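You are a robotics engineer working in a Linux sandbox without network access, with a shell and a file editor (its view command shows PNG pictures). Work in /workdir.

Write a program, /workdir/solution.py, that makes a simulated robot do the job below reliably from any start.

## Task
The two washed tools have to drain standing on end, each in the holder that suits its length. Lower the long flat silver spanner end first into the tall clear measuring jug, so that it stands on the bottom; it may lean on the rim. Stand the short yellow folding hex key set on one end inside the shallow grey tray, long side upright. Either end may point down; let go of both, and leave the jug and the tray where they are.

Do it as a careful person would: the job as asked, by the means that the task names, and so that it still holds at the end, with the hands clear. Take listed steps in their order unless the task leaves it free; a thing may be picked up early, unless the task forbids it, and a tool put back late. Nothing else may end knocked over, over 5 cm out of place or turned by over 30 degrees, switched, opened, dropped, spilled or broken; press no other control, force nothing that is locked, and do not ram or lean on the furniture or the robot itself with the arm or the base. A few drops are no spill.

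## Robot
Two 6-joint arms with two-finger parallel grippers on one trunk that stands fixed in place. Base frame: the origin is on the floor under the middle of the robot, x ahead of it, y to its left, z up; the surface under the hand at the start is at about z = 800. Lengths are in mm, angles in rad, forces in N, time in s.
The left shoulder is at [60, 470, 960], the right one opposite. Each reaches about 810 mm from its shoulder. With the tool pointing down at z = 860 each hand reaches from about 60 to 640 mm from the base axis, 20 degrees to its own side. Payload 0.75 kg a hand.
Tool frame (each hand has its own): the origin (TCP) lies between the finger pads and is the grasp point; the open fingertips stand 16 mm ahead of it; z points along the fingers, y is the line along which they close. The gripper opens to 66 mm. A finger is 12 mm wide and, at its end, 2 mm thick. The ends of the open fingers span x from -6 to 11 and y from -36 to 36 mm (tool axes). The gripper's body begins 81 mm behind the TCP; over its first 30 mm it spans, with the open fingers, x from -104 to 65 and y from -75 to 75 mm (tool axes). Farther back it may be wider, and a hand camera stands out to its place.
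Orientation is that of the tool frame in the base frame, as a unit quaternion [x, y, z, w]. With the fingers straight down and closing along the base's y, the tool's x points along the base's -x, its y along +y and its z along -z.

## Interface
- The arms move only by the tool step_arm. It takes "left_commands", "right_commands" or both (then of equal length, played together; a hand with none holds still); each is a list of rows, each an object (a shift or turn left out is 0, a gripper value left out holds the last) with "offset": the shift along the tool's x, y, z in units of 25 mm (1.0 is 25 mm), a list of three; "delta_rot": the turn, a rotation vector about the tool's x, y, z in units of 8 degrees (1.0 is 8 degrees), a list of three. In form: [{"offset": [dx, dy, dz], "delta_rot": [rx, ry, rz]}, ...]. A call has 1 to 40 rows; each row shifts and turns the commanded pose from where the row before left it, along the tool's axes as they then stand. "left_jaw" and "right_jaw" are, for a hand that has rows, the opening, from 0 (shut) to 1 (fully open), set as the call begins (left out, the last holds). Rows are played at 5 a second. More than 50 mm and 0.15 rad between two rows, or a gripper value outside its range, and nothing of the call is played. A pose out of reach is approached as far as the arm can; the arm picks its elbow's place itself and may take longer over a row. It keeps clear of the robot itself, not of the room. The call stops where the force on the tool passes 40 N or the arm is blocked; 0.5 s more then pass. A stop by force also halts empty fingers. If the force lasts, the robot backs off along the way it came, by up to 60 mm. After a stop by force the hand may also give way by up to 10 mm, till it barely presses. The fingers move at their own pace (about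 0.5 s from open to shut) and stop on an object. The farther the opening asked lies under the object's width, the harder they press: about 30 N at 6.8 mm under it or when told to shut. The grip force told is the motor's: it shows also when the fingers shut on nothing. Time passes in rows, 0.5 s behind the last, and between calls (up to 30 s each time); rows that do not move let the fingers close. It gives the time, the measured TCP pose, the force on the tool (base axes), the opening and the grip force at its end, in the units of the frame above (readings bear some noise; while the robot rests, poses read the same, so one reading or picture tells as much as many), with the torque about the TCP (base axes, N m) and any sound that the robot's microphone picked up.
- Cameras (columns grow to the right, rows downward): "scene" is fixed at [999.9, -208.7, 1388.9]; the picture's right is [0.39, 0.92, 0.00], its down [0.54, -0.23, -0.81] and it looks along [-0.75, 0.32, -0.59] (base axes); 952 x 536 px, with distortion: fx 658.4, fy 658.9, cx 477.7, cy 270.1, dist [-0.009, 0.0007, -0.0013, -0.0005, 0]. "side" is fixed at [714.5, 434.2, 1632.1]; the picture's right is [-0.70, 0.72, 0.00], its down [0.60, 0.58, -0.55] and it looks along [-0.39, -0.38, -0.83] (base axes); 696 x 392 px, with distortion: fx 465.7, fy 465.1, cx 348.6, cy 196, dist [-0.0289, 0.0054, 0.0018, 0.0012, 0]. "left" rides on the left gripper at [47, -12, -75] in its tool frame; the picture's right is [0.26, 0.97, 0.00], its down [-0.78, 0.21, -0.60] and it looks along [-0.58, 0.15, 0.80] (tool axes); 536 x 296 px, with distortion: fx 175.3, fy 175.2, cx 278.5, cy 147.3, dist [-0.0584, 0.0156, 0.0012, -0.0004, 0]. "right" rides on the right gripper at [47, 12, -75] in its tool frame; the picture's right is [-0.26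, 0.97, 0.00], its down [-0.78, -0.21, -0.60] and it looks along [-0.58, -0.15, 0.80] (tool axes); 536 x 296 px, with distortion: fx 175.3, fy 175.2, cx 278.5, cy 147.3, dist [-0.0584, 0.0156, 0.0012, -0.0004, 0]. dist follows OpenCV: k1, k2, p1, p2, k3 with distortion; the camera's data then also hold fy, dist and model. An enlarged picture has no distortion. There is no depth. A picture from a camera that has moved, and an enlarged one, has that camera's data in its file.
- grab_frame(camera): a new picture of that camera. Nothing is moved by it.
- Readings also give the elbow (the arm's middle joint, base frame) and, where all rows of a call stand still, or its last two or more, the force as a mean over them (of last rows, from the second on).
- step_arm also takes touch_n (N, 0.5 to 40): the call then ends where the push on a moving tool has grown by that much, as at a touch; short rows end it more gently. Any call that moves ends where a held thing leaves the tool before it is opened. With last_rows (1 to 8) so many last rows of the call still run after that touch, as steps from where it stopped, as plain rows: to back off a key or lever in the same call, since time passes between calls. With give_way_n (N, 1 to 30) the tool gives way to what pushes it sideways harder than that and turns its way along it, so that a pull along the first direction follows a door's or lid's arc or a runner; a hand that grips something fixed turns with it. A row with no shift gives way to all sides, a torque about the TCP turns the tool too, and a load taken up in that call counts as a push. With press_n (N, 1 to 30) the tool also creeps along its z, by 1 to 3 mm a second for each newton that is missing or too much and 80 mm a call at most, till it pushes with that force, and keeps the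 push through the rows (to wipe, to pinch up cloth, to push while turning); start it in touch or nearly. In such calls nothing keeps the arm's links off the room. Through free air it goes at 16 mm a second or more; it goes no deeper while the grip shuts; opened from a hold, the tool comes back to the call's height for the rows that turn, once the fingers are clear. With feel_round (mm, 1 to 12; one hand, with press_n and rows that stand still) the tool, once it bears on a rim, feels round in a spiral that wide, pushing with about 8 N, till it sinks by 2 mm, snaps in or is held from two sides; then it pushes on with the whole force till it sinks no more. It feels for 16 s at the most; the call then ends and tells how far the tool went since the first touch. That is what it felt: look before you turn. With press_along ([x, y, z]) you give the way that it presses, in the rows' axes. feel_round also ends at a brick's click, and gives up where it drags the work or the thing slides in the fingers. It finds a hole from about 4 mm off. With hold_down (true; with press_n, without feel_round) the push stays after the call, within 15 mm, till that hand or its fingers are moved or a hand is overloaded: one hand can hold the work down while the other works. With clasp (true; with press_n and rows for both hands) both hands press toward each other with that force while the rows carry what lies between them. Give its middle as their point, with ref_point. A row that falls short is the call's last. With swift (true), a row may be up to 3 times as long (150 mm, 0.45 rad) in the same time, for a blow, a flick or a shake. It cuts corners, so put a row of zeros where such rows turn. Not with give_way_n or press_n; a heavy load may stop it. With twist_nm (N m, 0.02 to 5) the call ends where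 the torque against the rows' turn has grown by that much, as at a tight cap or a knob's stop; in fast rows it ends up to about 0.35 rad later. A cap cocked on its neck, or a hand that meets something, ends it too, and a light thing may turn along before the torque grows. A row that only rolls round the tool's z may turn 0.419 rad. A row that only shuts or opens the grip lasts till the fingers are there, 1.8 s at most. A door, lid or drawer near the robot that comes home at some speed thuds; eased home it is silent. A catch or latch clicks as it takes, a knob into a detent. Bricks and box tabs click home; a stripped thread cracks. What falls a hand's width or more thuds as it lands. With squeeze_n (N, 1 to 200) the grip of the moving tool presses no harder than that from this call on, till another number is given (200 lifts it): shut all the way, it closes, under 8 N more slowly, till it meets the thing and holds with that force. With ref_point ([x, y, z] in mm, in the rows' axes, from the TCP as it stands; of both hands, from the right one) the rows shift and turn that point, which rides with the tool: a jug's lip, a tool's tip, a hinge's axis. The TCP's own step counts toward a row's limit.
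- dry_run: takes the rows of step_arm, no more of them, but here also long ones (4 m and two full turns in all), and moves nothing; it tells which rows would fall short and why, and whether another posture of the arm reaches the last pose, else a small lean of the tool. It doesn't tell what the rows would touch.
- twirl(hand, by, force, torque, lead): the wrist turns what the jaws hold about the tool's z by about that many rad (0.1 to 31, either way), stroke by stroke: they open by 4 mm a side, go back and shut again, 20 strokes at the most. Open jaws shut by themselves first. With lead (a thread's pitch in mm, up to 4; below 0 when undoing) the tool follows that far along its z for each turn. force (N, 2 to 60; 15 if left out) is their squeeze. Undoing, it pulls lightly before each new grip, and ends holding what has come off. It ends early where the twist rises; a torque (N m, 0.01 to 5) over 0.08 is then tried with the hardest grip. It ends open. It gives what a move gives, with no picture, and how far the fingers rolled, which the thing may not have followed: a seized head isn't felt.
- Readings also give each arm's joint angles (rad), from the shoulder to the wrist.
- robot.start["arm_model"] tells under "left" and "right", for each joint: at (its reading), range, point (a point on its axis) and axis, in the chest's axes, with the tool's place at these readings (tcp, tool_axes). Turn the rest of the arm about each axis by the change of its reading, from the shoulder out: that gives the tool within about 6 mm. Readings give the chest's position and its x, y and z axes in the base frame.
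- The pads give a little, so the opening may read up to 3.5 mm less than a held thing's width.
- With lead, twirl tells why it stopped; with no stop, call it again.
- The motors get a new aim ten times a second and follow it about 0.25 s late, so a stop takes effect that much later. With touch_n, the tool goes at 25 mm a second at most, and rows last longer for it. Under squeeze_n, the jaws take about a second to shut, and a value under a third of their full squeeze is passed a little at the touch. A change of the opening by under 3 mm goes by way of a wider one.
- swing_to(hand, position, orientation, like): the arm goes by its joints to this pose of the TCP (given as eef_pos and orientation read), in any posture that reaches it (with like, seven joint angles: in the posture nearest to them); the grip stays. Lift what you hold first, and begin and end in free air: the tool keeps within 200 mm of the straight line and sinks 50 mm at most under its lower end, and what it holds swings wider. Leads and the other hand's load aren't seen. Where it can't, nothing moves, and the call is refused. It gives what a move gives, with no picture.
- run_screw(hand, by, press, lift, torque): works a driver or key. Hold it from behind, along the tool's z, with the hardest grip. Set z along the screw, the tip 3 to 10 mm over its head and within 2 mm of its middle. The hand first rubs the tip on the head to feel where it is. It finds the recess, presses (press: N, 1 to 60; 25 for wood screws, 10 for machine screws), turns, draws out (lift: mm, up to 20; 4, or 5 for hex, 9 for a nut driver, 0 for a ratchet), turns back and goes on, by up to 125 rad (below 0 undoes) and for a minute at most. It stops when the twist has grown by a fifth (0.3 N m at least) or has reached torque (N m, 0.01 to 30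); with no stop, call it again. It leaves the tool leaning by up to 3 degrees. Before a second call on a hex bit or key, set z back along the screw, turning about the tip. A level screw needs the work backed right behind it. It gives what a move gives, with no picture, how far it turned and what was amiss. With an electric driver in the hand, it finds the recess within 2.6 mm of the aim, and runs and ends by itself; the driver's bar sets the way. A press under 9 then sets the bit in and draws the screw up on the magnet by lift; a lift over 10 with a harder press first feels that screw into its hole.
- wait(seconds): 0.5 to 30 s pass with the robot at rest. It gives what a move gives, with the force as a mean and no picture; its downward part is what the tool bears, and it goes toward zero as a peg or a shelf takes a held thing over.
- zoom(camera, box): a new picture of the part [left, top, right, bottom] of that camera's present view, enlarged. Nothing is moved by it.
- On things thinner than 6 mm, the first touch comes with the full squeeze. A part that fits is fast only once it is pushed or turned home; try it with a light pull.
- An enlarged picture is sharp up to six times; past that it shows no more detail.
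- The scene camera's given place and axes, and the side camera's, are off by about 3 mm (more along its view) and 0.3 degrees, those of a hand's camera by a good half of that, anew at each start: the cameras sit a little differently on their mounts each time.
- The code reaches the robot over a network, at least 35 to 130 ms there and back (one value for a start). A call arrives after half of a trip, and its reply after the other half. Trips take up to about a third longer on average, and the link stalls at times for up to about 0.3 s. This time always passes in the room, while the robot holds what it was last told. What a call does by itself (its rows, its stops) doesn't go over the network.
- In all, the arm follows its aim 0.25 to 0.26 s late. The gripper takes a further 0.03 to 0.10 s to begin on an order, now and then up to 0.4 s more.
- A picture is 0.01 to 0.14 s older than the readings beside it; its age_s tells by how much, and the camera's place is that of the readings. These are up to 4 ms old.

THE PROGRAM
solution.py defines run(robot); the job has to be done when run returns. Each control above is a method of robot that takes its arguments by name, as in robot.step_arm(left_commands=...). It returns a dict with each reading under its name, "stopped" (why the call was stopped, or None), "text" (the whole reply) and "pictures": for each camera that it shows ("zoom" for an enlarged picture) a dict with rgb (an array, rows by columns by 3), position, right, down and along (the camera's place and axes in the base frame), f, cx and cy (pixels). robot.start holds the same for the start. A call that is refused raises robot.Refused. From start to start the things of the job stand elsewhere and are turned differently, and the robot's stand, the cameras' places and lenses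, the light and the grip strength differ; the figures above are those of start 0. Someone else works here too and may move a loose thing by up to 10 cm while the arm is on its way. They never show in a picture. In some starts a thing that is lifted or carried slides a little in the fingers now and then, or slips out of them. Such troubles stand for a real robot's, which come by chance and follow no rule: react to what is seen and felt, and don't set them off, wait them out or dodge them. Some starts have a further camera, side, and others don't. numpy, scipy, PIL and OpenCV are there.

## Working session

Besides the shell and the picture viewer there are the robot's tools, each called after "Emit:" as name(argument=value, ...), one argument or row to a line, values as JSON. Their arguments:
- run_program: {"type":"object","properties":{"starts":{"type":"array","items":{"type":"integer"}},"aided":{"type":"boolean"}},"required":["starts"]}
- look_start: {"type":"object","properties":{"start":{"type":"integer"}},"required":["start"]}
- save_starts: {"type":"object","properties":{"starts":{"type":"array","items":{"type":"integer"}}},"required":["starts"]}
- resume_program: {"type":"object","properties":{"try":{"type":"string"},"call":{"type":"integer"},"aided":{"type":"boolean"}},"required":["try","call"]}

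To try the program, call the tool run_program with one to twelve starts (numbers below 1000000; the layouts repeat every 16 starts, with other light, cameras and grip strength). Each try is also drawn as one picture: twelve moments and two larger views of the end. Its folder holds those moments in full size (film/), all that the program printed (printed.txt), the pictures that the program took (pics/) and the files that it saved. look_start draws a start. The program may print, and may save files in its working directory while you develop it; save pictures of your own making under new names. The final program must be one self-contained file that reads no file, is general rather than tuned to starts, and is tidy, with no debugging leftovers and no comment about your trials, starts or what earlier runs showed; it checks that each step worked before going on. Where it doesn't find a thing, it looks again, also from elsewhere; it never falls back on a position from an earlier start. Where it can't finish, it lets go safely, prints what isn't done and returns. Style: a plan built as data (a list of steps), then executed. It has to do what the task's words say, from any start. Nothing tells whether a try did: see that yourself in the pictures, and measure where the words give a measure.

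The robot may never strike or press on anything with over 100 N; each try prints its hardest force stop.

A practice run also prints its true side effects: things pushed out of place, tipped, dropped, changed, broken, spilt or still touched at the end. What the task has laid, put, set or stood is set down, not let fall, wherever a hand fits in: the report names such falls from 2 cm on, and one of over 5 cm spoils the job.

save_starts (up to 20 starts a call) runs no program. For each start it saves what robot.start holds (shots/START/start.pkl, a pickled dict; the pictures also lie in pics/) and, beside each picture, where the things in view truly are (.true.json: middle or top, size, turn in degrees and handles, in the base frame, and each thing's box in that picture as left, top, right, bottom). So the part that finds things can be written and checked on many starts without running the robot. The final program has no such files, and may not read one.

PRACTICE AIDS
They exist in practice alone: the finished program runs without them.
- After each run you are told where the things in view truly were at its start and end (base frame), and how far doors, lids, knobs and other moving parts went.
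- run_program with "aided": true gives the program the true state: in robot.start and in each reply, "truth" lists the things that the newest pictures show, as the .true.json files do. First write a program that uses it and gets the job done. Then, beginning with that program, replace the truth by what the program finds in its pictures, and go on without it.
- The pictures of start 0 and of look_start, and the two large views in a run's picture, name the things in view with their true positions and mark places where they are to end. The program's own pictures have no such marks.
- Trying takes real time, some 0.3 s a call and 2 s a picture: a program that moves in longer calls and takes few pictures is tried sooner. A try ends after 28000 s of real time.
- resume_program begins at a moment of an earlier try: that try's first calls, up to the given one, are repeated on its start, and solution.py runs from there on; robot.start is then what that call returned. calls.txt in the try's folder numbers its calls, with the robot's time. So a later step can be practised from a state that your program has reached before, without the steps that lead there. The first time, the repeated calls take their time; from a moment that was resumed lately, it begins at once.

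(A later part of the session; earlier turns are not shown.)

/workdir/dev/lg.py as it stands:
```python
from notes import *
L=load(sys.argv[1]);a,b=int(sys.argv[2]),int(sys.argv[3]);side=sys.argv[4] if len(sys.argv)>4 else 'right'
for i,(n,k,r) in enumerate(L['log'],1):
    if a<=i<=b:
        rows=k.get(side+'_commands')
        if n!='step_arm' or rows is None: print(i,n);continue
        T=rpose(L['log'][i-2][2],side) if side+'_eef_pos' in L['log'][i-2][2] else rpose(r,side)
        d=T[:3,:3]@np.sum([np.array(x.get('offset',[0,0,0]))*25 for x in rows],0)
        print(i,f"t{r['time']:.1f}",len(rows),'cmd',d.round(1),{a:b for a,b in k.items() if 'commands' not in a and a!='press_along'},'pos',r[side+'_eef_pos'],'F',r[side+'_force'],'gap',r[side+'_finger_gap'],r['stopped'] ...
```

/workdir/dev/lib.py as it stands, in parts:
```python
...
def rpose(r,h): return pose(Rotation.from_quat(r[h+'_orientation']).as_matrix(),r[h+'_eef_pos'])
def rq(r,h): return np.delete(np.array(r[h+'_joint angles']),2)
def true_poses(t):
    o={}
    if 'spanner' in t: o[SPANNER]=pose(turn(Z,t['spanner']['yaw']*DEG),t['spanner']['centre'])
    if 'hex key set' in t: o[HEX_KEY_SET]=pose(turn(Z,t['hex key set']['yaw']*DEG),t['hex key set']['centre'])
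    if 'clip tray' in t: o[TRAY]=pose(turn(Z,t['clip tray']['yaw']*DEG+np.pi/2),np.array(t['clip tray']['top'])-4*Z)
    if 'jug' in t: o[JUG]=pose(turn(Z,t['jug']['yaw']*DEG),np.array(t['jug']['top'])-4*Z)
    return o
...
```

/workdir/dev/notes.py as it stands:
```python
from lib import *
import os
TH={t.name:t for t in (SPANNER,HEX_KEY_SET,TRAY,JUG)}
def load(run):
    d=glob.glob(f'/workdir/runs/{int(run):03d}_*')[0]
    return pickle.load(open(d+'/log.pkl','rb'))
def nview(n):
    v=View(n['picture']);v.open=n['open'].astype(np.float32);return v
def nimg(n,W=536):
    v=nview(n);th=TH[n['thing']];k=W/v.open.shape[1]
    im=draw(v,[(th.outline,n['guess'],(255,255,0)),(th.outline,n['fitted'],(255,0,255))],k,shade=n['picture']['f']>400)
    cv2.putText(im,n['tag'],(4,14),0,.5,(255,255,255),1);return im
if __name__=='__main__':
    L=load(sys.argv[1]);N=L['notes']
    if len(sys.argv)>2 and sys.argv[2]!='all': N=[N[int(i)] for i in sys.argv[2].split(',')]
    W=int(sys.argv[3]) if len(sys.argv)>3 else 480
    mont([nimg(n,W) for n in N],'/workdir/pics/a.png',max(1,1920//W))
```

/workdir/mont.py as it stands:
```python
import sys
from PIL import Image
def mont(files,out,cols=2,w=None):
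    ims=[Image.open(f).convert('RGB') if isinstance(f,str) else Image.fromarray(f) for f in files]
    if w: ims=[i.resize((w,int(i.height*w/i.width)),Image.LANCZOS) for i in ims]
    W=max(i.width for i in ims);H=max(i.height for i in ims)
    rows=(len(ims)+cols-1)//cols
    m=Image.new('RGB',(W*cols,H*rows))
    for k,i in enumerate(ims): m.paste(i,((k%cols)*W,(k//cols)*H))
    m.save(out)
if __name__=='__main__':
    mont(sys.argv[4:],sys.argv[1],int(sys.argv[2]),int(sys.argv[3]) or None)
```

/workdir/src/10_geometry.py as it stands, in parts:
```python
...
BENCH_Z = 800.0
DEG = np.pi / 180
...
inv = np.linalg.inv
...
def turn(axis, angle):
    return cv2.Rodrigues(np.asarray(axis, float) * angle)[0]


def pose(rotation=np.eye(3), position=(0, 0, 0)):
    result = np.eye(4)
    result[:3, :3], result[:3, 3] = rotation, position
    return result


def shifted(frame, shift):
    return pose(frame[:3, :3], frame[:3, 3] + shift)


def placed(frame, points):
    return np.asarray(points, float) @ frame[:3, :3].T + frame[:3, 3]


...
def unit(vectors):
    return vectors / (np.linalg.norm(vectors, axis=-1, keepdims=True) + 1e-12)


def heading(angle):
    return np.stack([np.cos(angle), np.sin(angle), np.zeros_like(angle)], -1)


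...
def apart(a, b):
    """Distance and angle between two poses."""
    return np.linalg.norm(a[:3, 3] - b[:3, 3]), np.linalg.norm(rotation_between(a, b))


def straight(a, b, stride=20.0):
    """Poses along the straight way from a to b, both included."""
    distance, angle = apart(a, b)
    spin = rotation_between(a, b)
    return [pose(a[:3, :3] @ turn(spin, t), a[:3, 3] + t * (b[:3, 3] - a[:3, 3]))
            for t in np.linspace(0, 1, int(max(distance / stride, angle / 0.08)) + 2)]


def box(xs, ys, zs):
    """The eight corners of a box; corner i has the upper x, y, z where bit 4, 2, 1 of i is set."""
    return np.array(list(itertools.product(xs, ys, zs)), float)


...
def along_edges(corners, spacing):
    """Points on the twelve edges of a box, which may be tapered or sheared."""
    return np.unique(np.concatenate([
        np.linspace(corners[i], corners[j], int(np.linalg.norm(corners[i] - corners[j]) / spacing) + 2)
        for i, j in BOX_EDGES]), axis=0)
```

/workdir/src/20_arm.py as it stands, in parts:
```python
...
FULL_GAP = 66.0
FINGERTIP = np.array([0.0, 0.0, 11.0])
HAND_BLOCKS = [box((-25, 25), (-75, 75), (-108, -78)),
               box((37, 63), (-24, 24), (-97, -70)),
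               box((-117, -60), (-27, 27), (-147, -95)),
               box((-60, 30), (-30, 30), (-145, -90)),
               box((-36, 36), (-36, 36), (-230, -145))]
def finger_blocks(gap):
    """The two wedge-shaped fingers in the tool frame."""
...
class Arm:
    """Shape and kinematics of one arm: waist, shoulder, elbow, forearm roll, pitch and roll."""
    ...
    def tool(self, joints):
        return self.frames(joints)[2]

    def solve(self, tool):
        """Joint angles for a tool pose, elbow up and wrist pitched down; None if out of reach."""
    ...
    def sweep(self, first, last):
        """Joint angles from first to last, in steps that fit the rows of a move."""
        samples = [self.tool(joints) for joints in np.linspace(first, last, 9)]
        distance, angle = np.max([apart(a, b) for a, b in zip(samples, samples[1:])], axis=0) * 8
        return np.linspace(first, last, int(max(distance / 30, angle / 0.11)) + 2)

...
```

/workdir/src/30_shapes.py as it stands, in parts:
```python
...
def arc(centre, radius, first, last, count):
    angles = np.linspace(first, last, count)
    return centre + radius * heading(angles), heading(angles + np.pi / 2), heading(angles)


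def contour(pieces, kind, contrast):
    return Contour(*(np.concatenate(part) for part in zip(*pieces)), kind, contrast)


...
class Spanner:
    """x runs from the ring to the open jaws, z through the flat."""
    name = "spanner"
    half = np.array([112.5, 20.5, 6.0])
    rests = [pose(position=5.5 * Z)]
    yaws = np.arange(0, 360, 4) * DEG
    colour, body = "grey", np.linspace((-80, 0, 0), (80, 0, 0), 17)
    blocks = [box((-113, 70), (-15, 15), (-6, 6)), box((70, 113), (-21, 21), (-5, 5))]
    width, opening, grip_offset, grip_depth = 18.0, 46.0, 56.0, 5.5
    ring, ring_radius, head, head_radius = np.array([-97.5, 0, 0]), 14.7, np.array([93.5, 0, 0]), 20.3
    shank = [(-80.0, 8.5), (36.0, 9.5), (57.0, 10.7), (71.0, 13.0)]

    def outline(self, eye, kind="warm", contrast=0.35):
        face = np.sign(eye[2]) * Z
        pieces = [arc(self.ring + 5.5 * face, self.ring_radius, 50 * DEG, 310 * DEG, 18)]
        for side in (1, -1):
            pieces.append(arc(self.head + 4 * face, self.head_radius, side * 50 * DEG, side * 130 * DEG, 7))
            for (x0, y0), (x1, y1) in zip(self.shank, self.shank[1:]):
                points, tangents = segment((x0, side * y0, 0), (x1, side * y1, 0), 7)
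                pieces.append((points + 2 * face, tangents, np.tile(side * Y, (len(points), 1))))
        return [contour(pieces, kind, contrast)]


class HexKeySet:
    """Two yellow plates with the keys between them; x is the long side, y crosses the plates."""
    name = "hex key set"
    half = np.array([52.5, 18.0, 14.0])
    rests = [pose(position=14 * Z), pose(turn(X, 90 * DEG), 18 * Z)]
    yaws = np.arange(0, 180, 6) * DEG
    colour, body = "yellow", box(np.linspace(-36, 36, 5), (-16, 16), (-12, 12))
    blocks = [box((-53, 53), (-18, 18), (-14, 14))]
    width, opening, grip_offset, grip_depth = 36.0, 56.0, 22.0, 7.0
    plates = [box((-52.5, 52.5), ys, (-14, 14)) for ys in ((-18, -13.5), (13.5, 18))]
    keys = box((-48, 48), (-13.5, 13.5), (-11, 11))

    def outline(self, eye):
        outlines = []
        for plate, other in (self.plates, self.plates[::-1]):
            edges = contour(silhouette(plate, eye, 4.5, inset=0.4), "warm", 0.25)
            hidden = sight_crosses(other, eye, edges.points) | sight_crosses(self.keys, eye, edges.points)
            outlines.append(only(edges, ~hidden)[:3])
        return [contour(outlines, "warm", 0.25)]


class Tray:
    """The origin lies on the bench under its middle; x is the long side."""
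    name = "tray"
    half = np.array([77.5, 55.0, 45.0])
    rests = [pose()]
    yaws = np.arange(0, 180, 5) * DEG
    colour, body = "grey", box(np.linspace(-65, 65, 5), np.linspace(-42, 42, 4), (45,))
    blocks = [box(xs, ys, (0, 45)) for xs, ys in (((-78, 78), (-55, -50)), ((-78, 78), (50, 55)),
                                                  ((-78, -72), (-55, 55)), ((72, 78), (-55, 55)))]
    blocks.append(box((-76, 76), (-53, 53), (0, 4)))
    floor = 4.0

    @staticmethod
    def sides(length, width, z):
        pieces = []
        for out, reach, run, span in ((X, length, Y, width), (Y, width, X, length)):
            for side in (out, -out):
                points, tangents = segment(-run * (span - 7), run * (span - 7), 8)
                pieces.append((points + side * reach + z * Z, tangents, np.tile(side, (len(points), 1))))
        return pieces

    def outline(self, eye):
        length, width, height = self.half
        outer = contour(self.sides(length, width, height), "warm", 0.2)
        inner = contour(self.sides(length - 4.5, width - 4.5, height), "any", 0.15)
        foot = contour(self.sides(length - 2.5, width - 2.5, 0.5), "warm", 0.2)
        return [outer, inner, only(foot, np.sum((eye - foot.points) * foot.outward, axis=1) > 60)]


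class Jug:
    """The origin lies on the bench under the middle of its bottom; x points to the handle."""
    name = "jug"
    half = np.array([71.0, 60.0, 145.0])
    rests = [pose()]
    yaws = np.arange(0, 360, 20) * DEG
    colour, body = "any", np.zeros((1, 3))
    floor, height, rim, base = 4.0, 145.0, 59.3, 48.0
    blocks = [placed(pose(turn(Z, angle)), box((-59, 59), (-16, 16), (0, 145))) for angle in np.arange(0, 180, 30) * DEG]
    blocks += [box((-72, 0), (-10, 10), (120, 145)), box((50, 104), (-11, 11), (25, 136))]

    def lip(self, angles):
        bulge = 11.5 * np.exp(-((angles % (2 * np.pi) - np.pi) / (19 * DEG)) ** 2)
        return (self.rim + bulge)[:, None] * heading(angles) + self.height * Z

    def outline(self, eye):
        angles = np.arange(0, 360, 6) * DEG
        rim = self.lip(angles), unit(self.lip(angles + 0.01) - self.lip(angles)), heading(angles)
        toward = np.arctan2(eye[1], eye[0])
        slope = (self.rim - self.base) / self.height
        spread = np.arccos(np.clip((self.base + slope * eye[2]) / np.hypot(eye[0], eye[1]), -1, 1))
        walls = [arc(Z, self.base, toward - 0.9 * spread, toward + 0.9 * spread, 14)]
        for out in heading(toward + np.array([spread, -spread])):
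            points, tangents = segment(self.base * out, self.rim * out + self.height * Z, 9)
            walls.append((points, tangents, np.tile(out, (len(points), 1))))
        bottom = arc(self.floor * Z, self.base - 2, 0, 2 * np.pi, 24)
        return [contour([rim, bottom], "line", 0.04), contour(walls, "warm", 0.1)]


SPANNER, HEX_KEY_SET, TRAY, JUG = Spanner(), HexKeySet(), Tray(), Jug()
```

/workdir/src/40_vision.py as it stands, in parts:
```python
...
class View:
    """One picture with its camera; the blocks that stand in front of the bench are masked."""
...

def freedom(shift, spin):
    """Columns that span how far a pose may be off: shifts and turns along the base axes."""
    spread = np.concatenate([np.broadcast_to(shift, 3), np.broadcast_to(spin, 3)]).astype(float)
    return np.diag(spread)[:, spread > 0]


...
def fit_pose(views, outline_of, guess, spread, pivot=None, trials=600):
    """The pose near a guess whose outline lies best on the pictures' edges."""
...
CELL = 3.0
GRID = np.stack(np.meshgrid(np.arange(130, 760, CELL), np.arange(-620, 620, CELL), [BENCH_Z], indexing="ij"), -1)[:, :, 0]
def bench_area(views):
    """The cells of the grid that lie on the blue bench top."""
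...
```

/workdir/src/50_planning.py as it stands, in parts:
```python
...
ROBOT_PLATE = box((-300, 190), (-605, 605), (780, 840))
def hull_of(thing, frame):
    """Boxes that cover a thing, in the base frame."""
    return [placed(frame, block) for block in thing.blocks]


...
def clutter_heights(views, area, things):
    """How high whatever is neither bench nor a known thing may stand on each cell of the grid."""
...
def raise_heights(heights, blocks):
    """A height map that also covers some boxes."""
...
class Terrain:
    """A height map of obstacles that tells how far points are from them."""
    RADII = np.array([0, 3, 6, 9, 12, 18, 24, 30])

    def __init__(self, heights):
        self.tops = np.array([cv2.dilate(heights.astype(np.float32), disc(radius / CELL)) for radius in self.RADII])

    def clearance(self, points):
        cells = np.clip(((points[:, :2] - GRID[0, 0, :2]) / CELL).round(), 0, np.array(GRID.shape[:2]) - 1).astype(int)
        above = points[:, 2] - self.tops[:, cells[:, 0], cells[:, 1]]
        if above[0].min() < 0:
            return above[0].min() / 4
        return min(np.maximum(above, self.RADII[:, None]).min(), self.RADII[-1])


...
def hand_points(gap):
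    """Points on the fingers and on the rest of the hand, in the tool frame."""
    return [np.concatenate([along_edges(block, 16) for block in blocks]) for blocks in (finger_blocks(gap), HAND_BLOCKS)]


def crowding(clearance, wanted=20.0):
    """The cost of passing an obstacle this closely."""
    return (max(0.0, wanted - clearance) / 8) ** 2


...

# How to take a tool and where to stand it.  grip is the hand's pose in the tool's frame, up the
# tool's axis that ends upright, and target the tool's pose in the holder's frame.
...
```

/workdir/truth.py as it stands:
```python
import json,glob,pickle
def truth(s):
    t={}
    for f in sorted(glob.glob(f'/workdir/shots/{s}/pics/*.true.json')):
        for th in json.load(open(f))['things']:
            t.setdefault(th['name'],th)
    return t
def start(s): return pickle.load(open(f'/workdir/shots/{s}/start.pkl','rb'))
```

Emit:
run_program(
  starts=[2],
  aided=true,
)

```text
start 2: the program ran to its end; ended at 120 s after 100 calls; force stops 0; side effects: none; picture: runs/010_start2/film.png
truly, at the start (base frame, mm): spanner middle [362.0, -323.0, 805.0], turned -140.0 degrees; jug top [362.0, -59.0, 804.0], turned -19.0 degrees; hex key set middle [303.0, 308.0, 814.0], turned 84.0 degrees; clip tray top [307.0, 165.0, 804.0], turned -102.0 degrees; measuring jug middle [376.0, -64.0, 872.0], turned -19.0 degrees; hose clips tray middle [307.0, 165.0, 822.0], turned -102.0 degrees; loose bypass pump outlet elbow middle [503.0, 271.0, 851.0], turned to 0.0 degrees (shut 0.0, open -90.0); test front clamp lever middle [545.0, 0.0, 851.0], turned to 42.0 degrees (shut 0.0, open 42.0); test front clamp arm middle [587.0, 0.0, 845.0], turned to 80.0 degrees (shut 0.0, open 80.0); bypass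 pump middle [565.0, 355.0, 847.0], turned -90.0 degrees; loose bypass pump inlet elbow middle [627.0, 271.0, 851.0], turned to 0.0 degrees (shut 0.0, open -90.0)
truly, at the end (base frame, mm): spanner middle [391.0, -293.0, 805.0], turned -135.0 degrees; jug top [362.0, -59.0, 804.0], turned -19.0 degrees; hex key set middle [303.0, 308.0, 814.0], turned 84.0 degrees; clip tray top [307.0, 165.0, 804.0], turned -102.0 degrees; pressure switch pump middle [564.0, -391.0, 847.0], turned -90.0 degrees; measuring jug middle [376.0, -64.0, 872.0], turned -19.0 degrees; red pump lead middle [639.0, -303.0, 806.0]; loose switch pump outlet elbow middle [503.0, -464.0, 851.0], turned to 0.0 degrees (shut 0.0, open -90.0); black pump lead middle [642.0, -297.0, 806.0]; hose clips tray middle [307.0, 165.0, 822.0], turned -102.0 degrees; long brass hose barb middle [496.0, -493.0, 851.0], turned 90.0 degrees; test front clamp lever middle [545.0, 0.0, 851.0], turned to 42.0 degrees (shut 0.0, open 42.0); loose switch pump inlet elbow middle [627.0, -464.0, 851.0], turned to 0.0 degrees (shut 0.0, open -90.0); loose bypass pump outlet elbow middle [503.0, 271.0, 851.0], turned to 0.0 degrees (shut 0.0, open -90.0); test front clamp arm middle [587.0, 0.0, 845.0], turned to 80.0 degrees (shut 0.0, open 80.0); loose switch pump connector middle [673.0, -427.0, 807.0], turned -86.0 degrees
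truly, parts that move: loose bypass pump outlet elbow turns from 0 (shut) to -90 (open) degrees: 0 at the start, 0 to 0 on the way, 0 at the end; test front clamp lever turns from 0 (shut) to 42 (open) degrees: 42 at the start, 42 to 42 on the way, 42 at the end; test front clamp arm turns from 0 (shut) to 80 (open) degrees: 80 at the start, 80 to 80 on the way, 80 at the end; loose bypass pump inlet elbow turns from 0 (shut) to -90 (open) degrees: 0 at the start, 0 to 0 on the way, 0 at the end; loose switch pump outlet elbow turns from 0 (shut) to -90 (open) degrees: 0 at the start, 0 to 0 on the way, 0 at the end; loose switch pump inlet elbow turns from 0 (shut) to -90 (open) degrees: 0 at the start, 0 to 0 on the way, 0 at the end
3.9 -2.2] [1.7, 0.8, 6.6] 11.5
    gap 17.0 None [ 4.3  3.4 -3.1] [4.5, 3.8, 8.3]
    z 20 gap 17.0 [355.0, -327.0, 824.0] yaw -139.0 tilt 2 [815.0, 833.0]
    z 60 gap 17.0 [354.0, -327.0, 864.0] yaw -140.0 tilt 2 [854.0, 874.0]
    z 63 gap 17.0 [355.0, -326.0, 865.0] yaw -140.0 tilt 3 [854.0, 876.0]
    after [369.0, -317.0, 805.0] yaw -139.0 tilt 1 [798.0, 812.0]
== offset -56 slant 25
   hand look [0.91 1.  ] [-1.3 -1.3 -3.7] local [ 1.9  0.2 -3.7] [-0.1 -0.2 -0.8]
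    before [-0.5 -0.4  3.3] [ 0.3 -0.2 -0.1] press [ 3.4  2.5 -2.7] [0.8, 0.8, 3.6] 33.9
    gap 17.0 None [ 3.3  2.4 -2.8] [4.1, 4.1, 6.0]
    z 21 gap 17.0 [363.0, -320.0, 824.0] yaw -139.0 tilt 2 [814.0, 835.0]
    z 61 gap 17.0 [362.0, -320.0, 864.0] yaw -139.0 tilt 3 [852.0, 875.0]
    z 63 gap 17.0 [363.0, -319.0, 865.0] yaw -139.0 tilt 3 [853.0, 877.0]
    after [375.0, -312.0, 805.0] yaw -138.0 tilt 1 [798.0, 812.0]
== offset -56 slant 35
   hand look [0.91 1.  ] [-1.3 -1.5 -2.9] local [ 2.   0.3 -2.9] [-0.3 -0.1 -0.6]
    before [-1.   0.3  1.9] [-0.  -0.2 -0.4] press [ 3.5  1.9 -2.8] [6.8, 4.8, 9.4] 56.5
    gap 17.0 None [ 3.1  2.4 -2.9] [-6.6, -2.1, 6.5]
    z 18 gap 17.0 [368.0, -315.0, 826.0] yaw -138.0 tilt 2 [817.0, 835.0]
    z 57 gap 17.0 [368.0, -315.0, 865.0] yaw -138.0 tilt 2 [855.0, 874.0]
    z 59 gap 17.0 [369.0, -314.0, 866.0] yaw -138.0 tilt 1 [858.0, 875.0]
    after [383.0, -307.0, 805.0] yaw -138.0 tilt 1 [798.0, 812.0]
== offset 56 slant 0
   hand look [0.98 0.49] [ 0.9 -0.4 -0.7] local [-0.4  1.  -0.7] [0.1 0.1 0.3]
    before [0.6 0.5 4.1] [-0.1  0.3 -0.2] press [ 1.1 -0.4 -7.9] [2.9, 1.6, 17.3] 80.1
    gap 20.4 None [-2.7  4.4 -8.2] [-8.5, 3.7, 14.2]
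    z 23 gap 20.2 [374.0, -311.0, 822.0] yaw -136.0 tilt 6 [805.0, 839.0]
    z 64 gap 20.2 [372.0, -312.0, 859.0] yaw -136.0 tilt 10 [833.0, 885.0]
    z 66 gap 19.9 [374.0, -311.0, 858.0] yaw -136.0 tilt 14 [826.0, 890.0]
    after [385.0, -299.0, 805.0] yaw -136.0 tilt 1 [798.0, 812.0]
== offset -66 slant 0
   hand look [0.97 1.  ] [ 0.9 -1.2 -1.3] local [ 0.2  1.5 -1.3] [ 0.2 -0.2 -0.2]
    before [0.5 1.  3.7] [-0.1  0.  -0.2] press [ 0.8  1.2 -2.1] [1.9, 2.2, 8.2] 104.2
    gap 17.4 None [-0.3  1.8 -2.7] [1.6, 2.3, 7.7]
    z 20 gap 17.4 [376.0, -303.0, 817.0] yaw -136.0 tilt 7 [798.0, 836.0]
    z 60 gap 17.4 [380.0, -300.0, 842.0] yaw -135.0 tilt 18 [802.0, 883.0]
    z 63 gap 17.4 [382.0, -299.0, 842.0] yaw -135.0 tilt 20 [797.0, 887.0]
    after [391.0, -293.0, 805.0] yaw -135.0 tilt 1 [798.0, 812.0]
```

```bash
cd /workdir/dev; python3 lg.py 8 1 12; python3 - <<'E'
from notes import *
L=load(8)
ims=[r['pictures']['right']['rgb'] for n,k,r in L['log'][:14] if n=='grab_frame' and k['camera']=='right']
L=load(10)
ims+=[cv2.resize(n['picture']['rgb'],(296,296)) for n in L['notes'][:6]]
ims=[np.pad(i,((0,0),(0,536-i.shape[1]),(0,0))) for i in ims[:3]]+[np.hstack([ims[3+2*k],ims[4+2*k]])[:,28:564] for k in range(3)]
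mont(ims,'/workdir/pics/a.png',3)
E
```

```text
1 t4.9 21 cmd [ 173.1  -32.8 -153.4] {} pos [366.2, -276.3, 866.5] F [12.6, 5.5, -3.6] gap 66.0 
2 grab_frame
3 t6.2 2 cmd [ -1.5  20.8 -24.8] {} pos [367.1, -256.3, 853.6] F [0.6, -1.5, 5.7] gap 66.0 
4 t7.1 1 cmd [ -5.2   0.7 -11.7] {} pos [362.4, -256.1, 842.3] F [-0.7, -1.8, 4.7] gap 66.0 
5 grab_frame
6 t8.3 1 cmd [0. 0. 0.] {'right_jaw': 0.696969696969697} pos [361.8, -256.3, 841.2] F [-2.8, -2.9, 2.7] gap 46.1 
7 t9.4 2 cmd [  1.5  17.3 -12. ] {} pos [358.4, -241.1, 827.0] F [-9.3, -6.7, 4.1] gap 46.1 
8 t10.2 1 cmd [4.9 2.1 2.2] {} pos [362.7, -238.5, 829.0] F [-9.3, -6.8, 2.9] gap 46.1 
9 grab_frame
10 t13.1 9 cmd [  0.6  -0.3 -17. ] {'touch_n': 4} pos [365.8, -236.3, 817.6] F [-0.9, 1.5, 0.6] gap 46.1 stopped in row 9 (right hand): the force on the tool changed by as much as was asked; the commanded pose now lies on the row's line, as far along as the tool got
11 t14.2 1 cmd [0. 0. 0.] {'right_jaw': 0.0} pos [366.6, -237.3, 817.9] F [4.9, 1.4, 1.5] gap 0.0 
12 t15.8 5 cmd [-0.  0. 40.] {} pos [361.9, -239.9, 846.6] F [-0.7, 0.2, -9.7] gap 0.0 
```

View /workdir/pics/a.png

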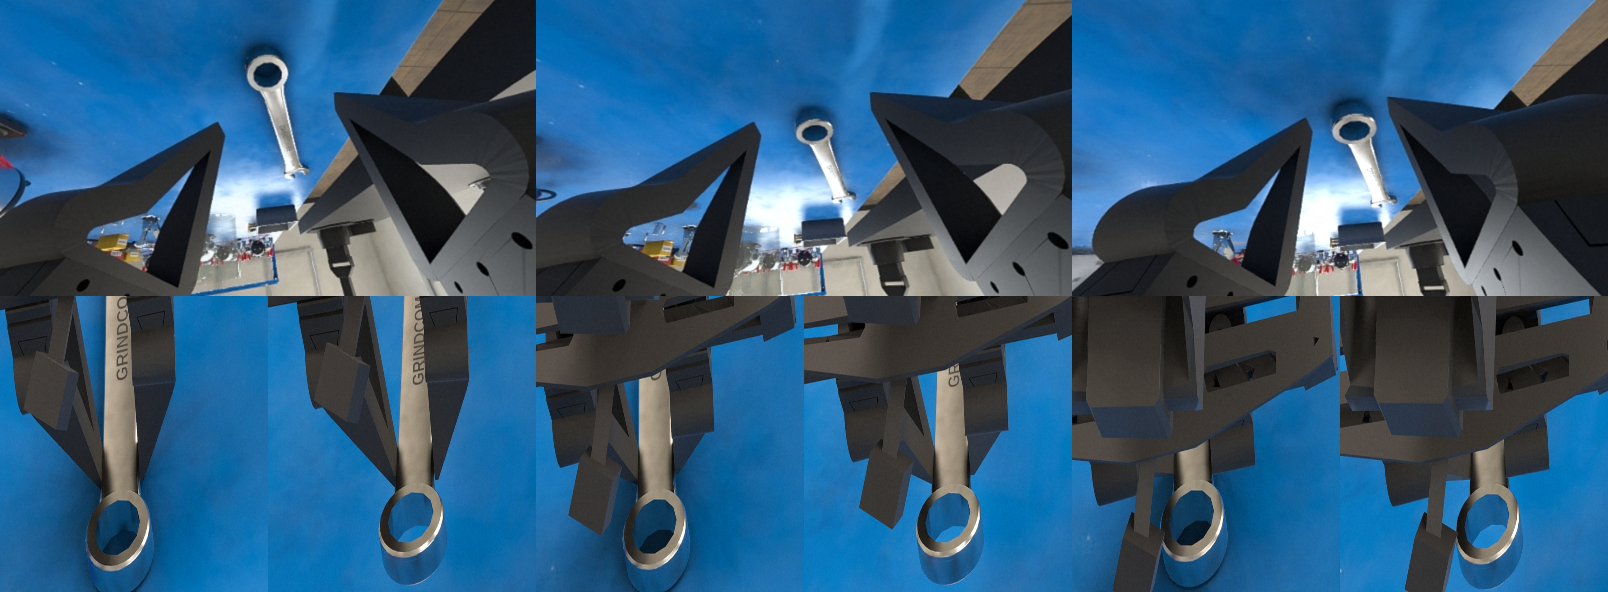

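```bash
cd /workdir; cp -r src src_old1; python3 - <<'E'
import re
s=open('src/30_shapes.py').read()
s=s.replace("    width, opening, grip_offset, grip_depth = 18.0, 46.0, 56.0, 5.5\n",
"    opening, parting, grip_offset, tip_height = 46.0, 36.0, 34.0, 0.0\n")
s=s.replace("    width, opening, grip_offset, grip_depth = 36.0, 56.0, 22.0, 7.0\n",
"    opening, parting, grip_offset, tip_height = 60.0, 66.0, 22.0, 6.0\n")
s=s.replace('''    blocks = [box((-113, 70), (-15, 15), (-6, 6)), box((70, 113), (-21, 21), (-5, 5))]
''','''    blocks = [box((-113, -80), (-15, 15), (-6, 6)), box((-80, 70), (-11, 11), (-4, 4)), box((70, 113), (-21, 21), (-5, 5))]
    waist = np.array([0.0, 18.0, 5.0])
''')
s=s.replace('''    blocks = [box((-53, 53), (-18, 18), (-14, 14))]
''','''    blocks = [box((-53, 53), (-18, 18), (-14, 14))]
    waist = np.array([0.0, 36.0, 28.0])
''')
s=s.replace('''    blocks = [placed(pose(turn(Z, angle)), box((-59, 59), (-16, 16), (0, 145))) for angle in np.arange(0, 180, 30) * DEG]
    blocks += [box((-72, 0), (-10, 10), (120, 145)), box((50, 104), (-11, 11), (25, 136))]
''','''    blocks = [placed(pose(turn(Z, angle)), box((56, 59), (-11, 11), (0, 145))) for angle in np.arange(0, 360, 20) * DEG]
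    blocks += [box((-42, 42), (-42, 42), (0, 4)), box((-72, -56), (-10, 10), (120, 145)), box((56, 104), (-11, 11), (25, 136))]
''')
s=s.replace('''        toward = np.arctan2(eye[1], eye[0])
        slope = (self.rim - self.base) / self.height
        spread = np.arccos(np.clip((self.base + slope * eye[2]) / np.hypot(eye[0], eye[1]), -1, 1))
        walls''','''        bottom = arc(self.floor * Z, self.base - 2, 0, 2 * np.pi, 24)
        lines = contour([rim, bottom], "line", 0.04)
        cone = self.base + (self.rim - self.base) * eye[2] / self.height
        if np.hypot(eye[0], eye[1]) < 1.3 * cone:
            return [lines]
        toward, spread = np.arctan2(eye[1], eye[0]), np.arccos(cone / np.hypot(eye[0], eye[1]))
        walls''')
s=s.replace('''        bottom = arc(self.floor * Z, self.base - 2, 0, 2 * np.pi, 24)
        return [contour([rim, bottom], "line", 0.04), contour(walls, "warm", 0.1)]''','''        return [lines, contour(walls, "warm", 0.1)]''')
open('src/30_shapes.py','w').write(s)

s=open('src/40_vision.py').read()
s=s.replace('''def freedom(shift, spin):
    """Columns that span how far a pose may be off: shifts and turns along the base axes."""
    spread = np.concatenate([np.broadcast_to(shift, 3), np.broadcast_to(spin, 3)]).astype(float)
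    return np.diag(spread)[:, spread > 0]
''','''def freedom(shift, spin, axes=np.eye(3)):
    """Columns that span how far a pose may be off: shifts along some axes and turns about them."""
    spread = np.concatenate([np.broadcast_to(shift, 3), np.broadcast_to(spin, 3)]).astype(float)
    return (np.kron(np.eye(2), axes) * spread)[:, spread > 0]
''')
open('src/40_vision.py','w').write(s)

s=open('src/50_planning.py').read()
s=s[:s.index('# How to take a tool and where to stand it.')]+'''# How a tool is held: grip is the hand's pose in the tool's frame, up the tool's axis that ends upright.
Hold = namedtuple("Hold", "arm grip up")
# The tool's poses in its holder's frame: where it waits for a look, where it enters and where it stands.
Stand = namedtuple("Stand", "lookout entry target cost")

SLANTS = np.array([15, 25, 33, 41]) * DEG
JUG_LEAN = -16 * DEG
HOVER = 25.0
COST_LIMIT = 40.0


def held_width(tool, grip):
    return abs(grip[:3, 1]) @ tool.waist


def grips(tool, frame):
    """Slanted grips on a lying tool, with the hand's camera over the end that is to go up."""
    underside = frame[2, 3] - abs(frame[2, :3]) @ (tool.half * (0, 1, 1))
    for end, slant in itertools.product((1, -1), SLANTS):
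        along = unit(end * frame[:3, 0] * (1, 1, 0))
        x, z = along * np.cos(slant) - Z * np.sin(slant), -along * np.sin(slant) - Z * np.cos(slant)
        axes = np.column_stack([x, np.cross(z, x), z])
        hand = pose(axes, placed(frame, end * tool.grip_offset * X) - axes @ FINGERTIP)
        hand[2, 3] = underside + tool.tip_height + 16 * np.cos(slant) + 7 * np.sin(slant)
        yield inv(frame) @ hand, end * X, slant


def upended(tool, hold, foot, toward_hand, lean):
    """The pose of a held tool with its lower end at a point and its top leaning toward the hand."""
    back = unit(np.cross(hold.up, np.cross(-hold.grip[:3, 2], hold.up)))
    axes = (turn(np.cross(Z, toward_hand), lean) @ np.column_stack([Z, toward_hand, np.cross(Z, toward_hand)])
            @ np.array([hold.up, back, np.cross(hold.up, back)]))
    return pose(axes, foot + tool.half[0] * axes @ hold.up)


def stands(tool, holder, hold):
    """The ways to bring a held tool down into its holder, from all sides."""
    for toward_hand in heading(np.arange(0, 360, 15) * DEG):
        if holder is JUG:
            choices = [(6 * toward_hand, JUG_LEAN + tilt, JUG_LEAN, tilt) for tilt in np.array([0, 16, 32]) * DEG]
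        else:
            choices = [(offset * X, 0.0, 0.0, abs(offset) / 50) for offset in (-22, 0, 22)]
        for foot, first_lean, last_lean, cost in choices:
            entry = upended(tool, hold, foot + (holder.half[2] + HOVER) * Z, toward_hand, first_lean)
            target = upended(tool, hold, foot + holder.floor * Z, toward_hand, last_lean)
            yield Stand(shifted(entry, holder.standoff * toward_hand + 15 * Z), entry, target, cost)


def viewpoint(hand):
    """Where the hand waits before a grip, so that its camera takes in the whole tool."""
    return hand @ pose(position=(22, 0, -65))


def withdrawn(hand):
    return hand @ pose(position=-60 * Z)


class Planner:
    """Chooses grips, stands and routes for one tool among what stands on the bench."""

    def __init__(self, tool, holder, things, clutter):
        self.tool, self.holder, self.things = tool, holder, things
        others = [block for thing, frame in things.items() if thing is not tool for block in hull_of(thing, frame)]
        self.heights = raise_heights(clutter, others + [ROBOT_PLATE])
        self.terrain = Terrain(self.heights)

    def pose_cost(self, arm, hand, gap, joints=None, load=None, room=20.0):
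        """The cost of a hand's pose, with the points of its load given in the tool frame."""
        joints = arm.solve(hand) if joints is None else joints
        slack = arm.slack(joints)
        if slack < 0.03:
            return np.inf
        fingers, body = (placed(hand, points) for points in hand_points(round(gap)))
        cost = (crowding(min(self.terrain.clearance(body), body[:, 2].min() - BENCH_Z), room)
                + crowding(self.terrain.clearance(fingers), room - 8) + (max(0.0, 0.25 - slack) / 0.08) ** 2)
        if load is not None:
            points = placed(hand, load)
            cost += crowding(min(self.terrain.clearance(points), points[:, 2].min() - BENCH_Z), room)
        return cost

    def load(self, grip):
        return placed(inv(grip), np.concatenate([along_edges(block, 20) for block in self.tool.blocks]))

    def route(self, arm, first, last, gap, load=None):
        """The cost and the poses of the cheapest route up, across and down between two hand poses."""
        best = np.inf, None
        for rise, drop in sorted(itertools.product((0, 50, 110, 180, 260), (0, 50, 120, 200)), key=sum):
            cost = (rise + drop) / 150
            ends = shifted(first, rise * Z), shifted(last, drop * Z)
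            joints = [arm.solve(end) for end in ends]
            if cost >= best[0] or min(map(arm.slack, joints)) < 0:
                continue
            across = [(arm.tool(angles), angles) for angles in arm.sweep(*joints)]
            cost += max(self.pose_cost(arm, hand, gap, angles, load, room=40) for hand, angles in across)
            cost += np.abs(joints[1] - joints[0]).sum() / 8
            if cost < best[0]:
                best = cost, straight(first, ends[0])[:-1] + [hand for hand, _ in across] + straight(ends[1], last)[1:]
        return best

    def hand_at(self, hold, frame):
        """The hand's pose when the tool has this pose in the holder's frame."""
        return self.things[self.holder] @ frame @ hold.grip

    def rated_stands(self, hold):
        """The stands that the arm can reach, the best first."""
        rated, width, load = [], held_width(self.tool, hold.grip), self.load(hold.grip)
        for stand in stands(self.tool, self.holder, hold):
            lookout, entry, target = (self.hand_at(hold, frame) for frame in stand[:3])
            cost = stand.cost
            for hand, gap, points in ((entry, width, None), (target, self.tool.parting, None),
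                                      (withdrawn(target), self.tool.parting, None), (lookout, width, load)):
                cost += self.pose_cost(hold.arm, hand, gap, load=points) if cost < COST_LIMIT else 0
            if cost < COST_LIMIT:
                rated.append(stand._replace(cost=cost))
        return sorted(rated, key=lambda stand: stand.cost)

    def carry(self, hold, hand, stand):
        """The cost and the poses of the route of a held tool to a stand's lookout."""
        cost, poses = self.route(hold.arm, hand, self.hand_at(hold, stand.lookout),
                                 held_width(self.tool, hold.grip), self.load(hold.grip))
        return cost + stand.cost, poses

    def holds(self, arms, frame):
        """The holds by which the tool can be taken from a pose, each with its cost."""
        for arm, (grip, up, slant) in itertools.product(arms, grips(self.tool, frame)):
            hand = frame @ grip
            cost = self.pose_cost(arm, hand, self.tool.opening) + self.pose_cost(arm, viewpoint(hand), FULL_GAP)
            if cost < COST_LIMIT:
                yield cost + abs(slant - 30 * DEG) / (20 * DEG), Hold(arm, grip, up)

    def best_hold(self, arms, frame):
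        """The cost and the hold of the best way from a lying pose into the holder."""
        ways = [(cost, hold, stand) for cost, hold in self.holds(arms, frame) for stand in self.rated_stands(hold)[:3]]
        ways.sort(key=lambda way: way[0] + way[2].cost)
        return min(((cost + self.carry(hold, frame @ hold.grip, stand)[0], hold) for cost, hold, stand in ways[:12]),
                   key=lambda way: way[0], default=(np.inf, None))


'''
s=s.replace("RADII = np.array([0, 3, 6, 9, 12, 18, 24, 30])","RADII = np.array([0, 3, 6, 9, 12, 15, 18, 24, 30, 42])")
s=s.replace("def crowding(clearance, wanted=20.0):","def crowding(clearance, wanted):")
s=s.replace("    return (max(0.0, wanted - clearance) / 8) ** 2","    return 8 * (max(0.0, wanted - clearance) / wanted) ** 2 + (10 if clearance <= 0 else 0)")
open('src/50_planning.py','w').write(s)
s=open('src/30_shapes.py').read()
s=s.replace("    floor = 4.0\n","    floor, standoff = 4.0, 60.0\n").replace("floor, height, rim, base = 4.0, 145.0, 59.3, 48.0","floor, height, rim, base, standoff = 4.0, 145.0, 59.3, 48.0, 110.0")
open('src/30_shapes.py','w').write(s)
E
cat > dev/t6.py <<'E'
from lib import *
from multiprocessing import Pool
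cams=sys.argv[1].split(',')
def one(s):
    d=start(s);tp=true_poses(truth(s))
    arms=[Arm(h,d) for h in('left','right')]
    blocks=[b for a in arms for b in a.blocks(rq(d,a.side),rpose(d,a.side),66)]
    views=[View(d['pictures'][c],blocks) for c in cams]
    area=bench_area(views)
    for th in tp: tp[th]=fit_pose(views[:1],th.outline,tp[th],freedom((6,6,0),(0,0,1*DEG))).pose
    cl=clutter_heights(views,area,tp)
    line=f'{s:2d}'
    im=None
    for tool,holder in((SPANNER,JUG),(HEX_KEY_SET,TRAY)):
        t0=time.time()
        P=Planner(tool,holder,dict(tp),cl)
        if im is None: im=cv2.applyColorMap(np.clip((P.heights-790)*1.6,0,255).astype(np.uint8),cv2.COLORMAP_TURBO)[...,::-1].copy()
        c,w=P.best_hold(arms,tp[tool]);dt=time.time()-t0
        if w is None: line+=f' | none';continue
        h=tp[tool]@w.grip
        st=min(P.rated_stands(w)[:3],key=lambda st:P.carry(w,h,st)[0]);g=P.hand_at(w,st.target)
        for T,col in((h,(255,255,255)),(g,(255,0,255))):
            for b in HAND_BLOCKS+finger_blocks(50):
                cc=((placed(T,b)[:,:2]-GRID[0,0,:2])/CELL).round().astype(np.int32)[:,::-1]
                cv2.polylines(im,[cv2.convexHull(np.ascontiguousarray(cc))],True,col,1)
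        rc,path=P.carry(w,h,st)
        line+=f' | {w.arm.side[0]} up{w.up[0]:+.0f} sl{np.degrees(np.arccos(-h[2,2])):.0f} c{c:5.1f} pk{P.pose_cost(w.arm,h,tool.opening):4.1f} pl{P.pose_cost(w.arm,g,tool.parting):4.1f} st{st.cost:4.1f} tilt{np.degrees(apart(st.entry,st.target)[1]):3.0f} rt{rc-st.cost:4.1f} n{len(path)} {dt:.0f}s'
        tp[tool]=tp[holder]@st.target
    return line,im
if __name__=='__main__':
    R=Pool(4).map(one,range(16))
    for l,_ in R: print(l)
    mont([r[1] for r in R],'/workdir/pics/a.png',4)
E
nproc; cd dev; OMP_NUM_THREADS=1 python3 t6.py scene
```

```text
2
 0 | r up+1 sl33 c  1.6 pk 0.0 pl 0.0 st 0.3 tilt 16 rt 1.1 n32 4s | l up-1 sl25 c  2.7 pk 0.4 pl 0.2 st 0.2 tilt  0 rt 1.8 n27 4s
 1 | r up-1 sl25 c  1.5 pk 0.0 pl 0.5 st 0.5 tilt  0 rt 0.8 n27 3s | l up-1 sl33 c  1.7 pk 0.0 pl 0.0 st 0.0 tilt  0 rt 1.5 n30 4s
 2 | r up+1 sl15 c  2.8 pk 0.2 pl 0.5 st 0.5 tilt  0 rt 1.3 n32 6s | l up+1 sl33 c  1.6 pk 0.0 pl 0.0 st 0.0 tilt  0 rt 1.5 n41 4s
 3 | r up-1 sl25 c  1.6 pk 0.0 pl 0.5 st 0.5 tilt  0 rt 0.8 n27 4s | l up-1 sl33 c  1.9 pk 0.0 pl 0.0 st 0.0 tilt  0 rt 1.7 n44 4s
 4 | r up-1 sl33 c  2.0 pk 0.0 pl 0.5 st 0.8 tilt 16 rt 1.1 n30 4s | l up-1 sl25 c  1.7 pk 0.0 pl 0.2 st 0.2 tilt  0 rt 1.3 n44 3s
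 5 | l up+1 sl33 c  1.1 pk 0.0 pl 0.0 st 0.0 tilt  0 rt 0.9 n27 2s | l up+1 sl25 c 23.9 pk 0.4 pl 0.2 st 0.2 tilt  0 rt 2.0 n32 2s
 6 | r up-1 sl25 c  2.3 pk 0.0 pl 0.5 st 0.8 tilt 16 rt 1.2 n31 2s | l up-1 sl25 c  1.6 pk 0.0 pl 0.2 st 0.2 tilt  0 rt 1.2 n49 4s
 7 | r up-1 sl15 c  2.0 pk 0.1 pl 0.4 st 0.4 tilt  0 rt 0.8 n32 1s | l up+1 sl25 c  9.4 pk 7.1 pl 0.2 st 0.2 tilt  0 rt 1.6 n40 1s
 8 | r up+1 sl25 c  1.8 pk 0.0 pl 0.5 st 0.5 tilt  0 rt 1.0 n23 3s | l up+1 sl25 c 22.5 pk20.1 pl 0.2 st 0.2 tilt  0 rt 1.9 n33 4s
 9 | r up-1 sl15 c  2.1 pk 0.0 pl 0.5 st 0.5 tilt  0 rt 0.8 n32 3s | l up-1 sl33 c  1.7 pk 0.0 pl 0.0 st 0.0 tilt  0 rt 1.6 n49 4s
10 | r up-1 sl33 c  2.1 pk 0.0 pl 0.5 st 0.8 tilt 16 rt 1.1 n31 4s | l up-1 sl41 c  1.8 pk 0.0 pl 0.0 st 0.0 tilt  0 rt 1.2 n31 3s
11 | r up-1 sl33 c  1.6 pk 0.0 pl 0.0 st 0.0 tilt  0 rt 1.4 n39 4s | l up-1 sl25 c  2.7 pk 0.4 pl 0.2 st 0.2 tilt  0 rt 1.9 n29 3s
12 | r up-1 sl33 c  2.2 pk 0.0 pl 0.5 st 0.5 tilt  0 rt 1.6 n33 3s | l up+1 sl33 c  1.7 pk 0.0 pl 0.0 st 0.0 tilt  0 rt 1.6 n33 5s
13 | r up+1 sl25 c  1.7 pk 0.3 pl 0.0 st 0.3 tilt 16 rt 0.8 n31 3s | l up+1 sl25 c  2.7 pk 0.4 pl 0.2 st 0.2 tilt  0 rt 1.9 n31 3s
14 | r up+1 sl15 c  2.3 pk 0.0 pl 0.4 st 0.6 tilt 16 rt 0.9 n35 2s | l up+1 sl25 c  2.3 pk 0.0 pl 0.2 st 0.2 tilt  0 rt 1.9 n33 3s
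15 | r up+1 sl33 c  2.1 pk 0.0 pl 0.5 st 0.8 tilt 16 rt 1.2 n24 4s | l up-1 sl33 c  1.6 pk 0.0 pl 0.0 st 0.0 tilt  0 rt 1.4 n38 2s
```

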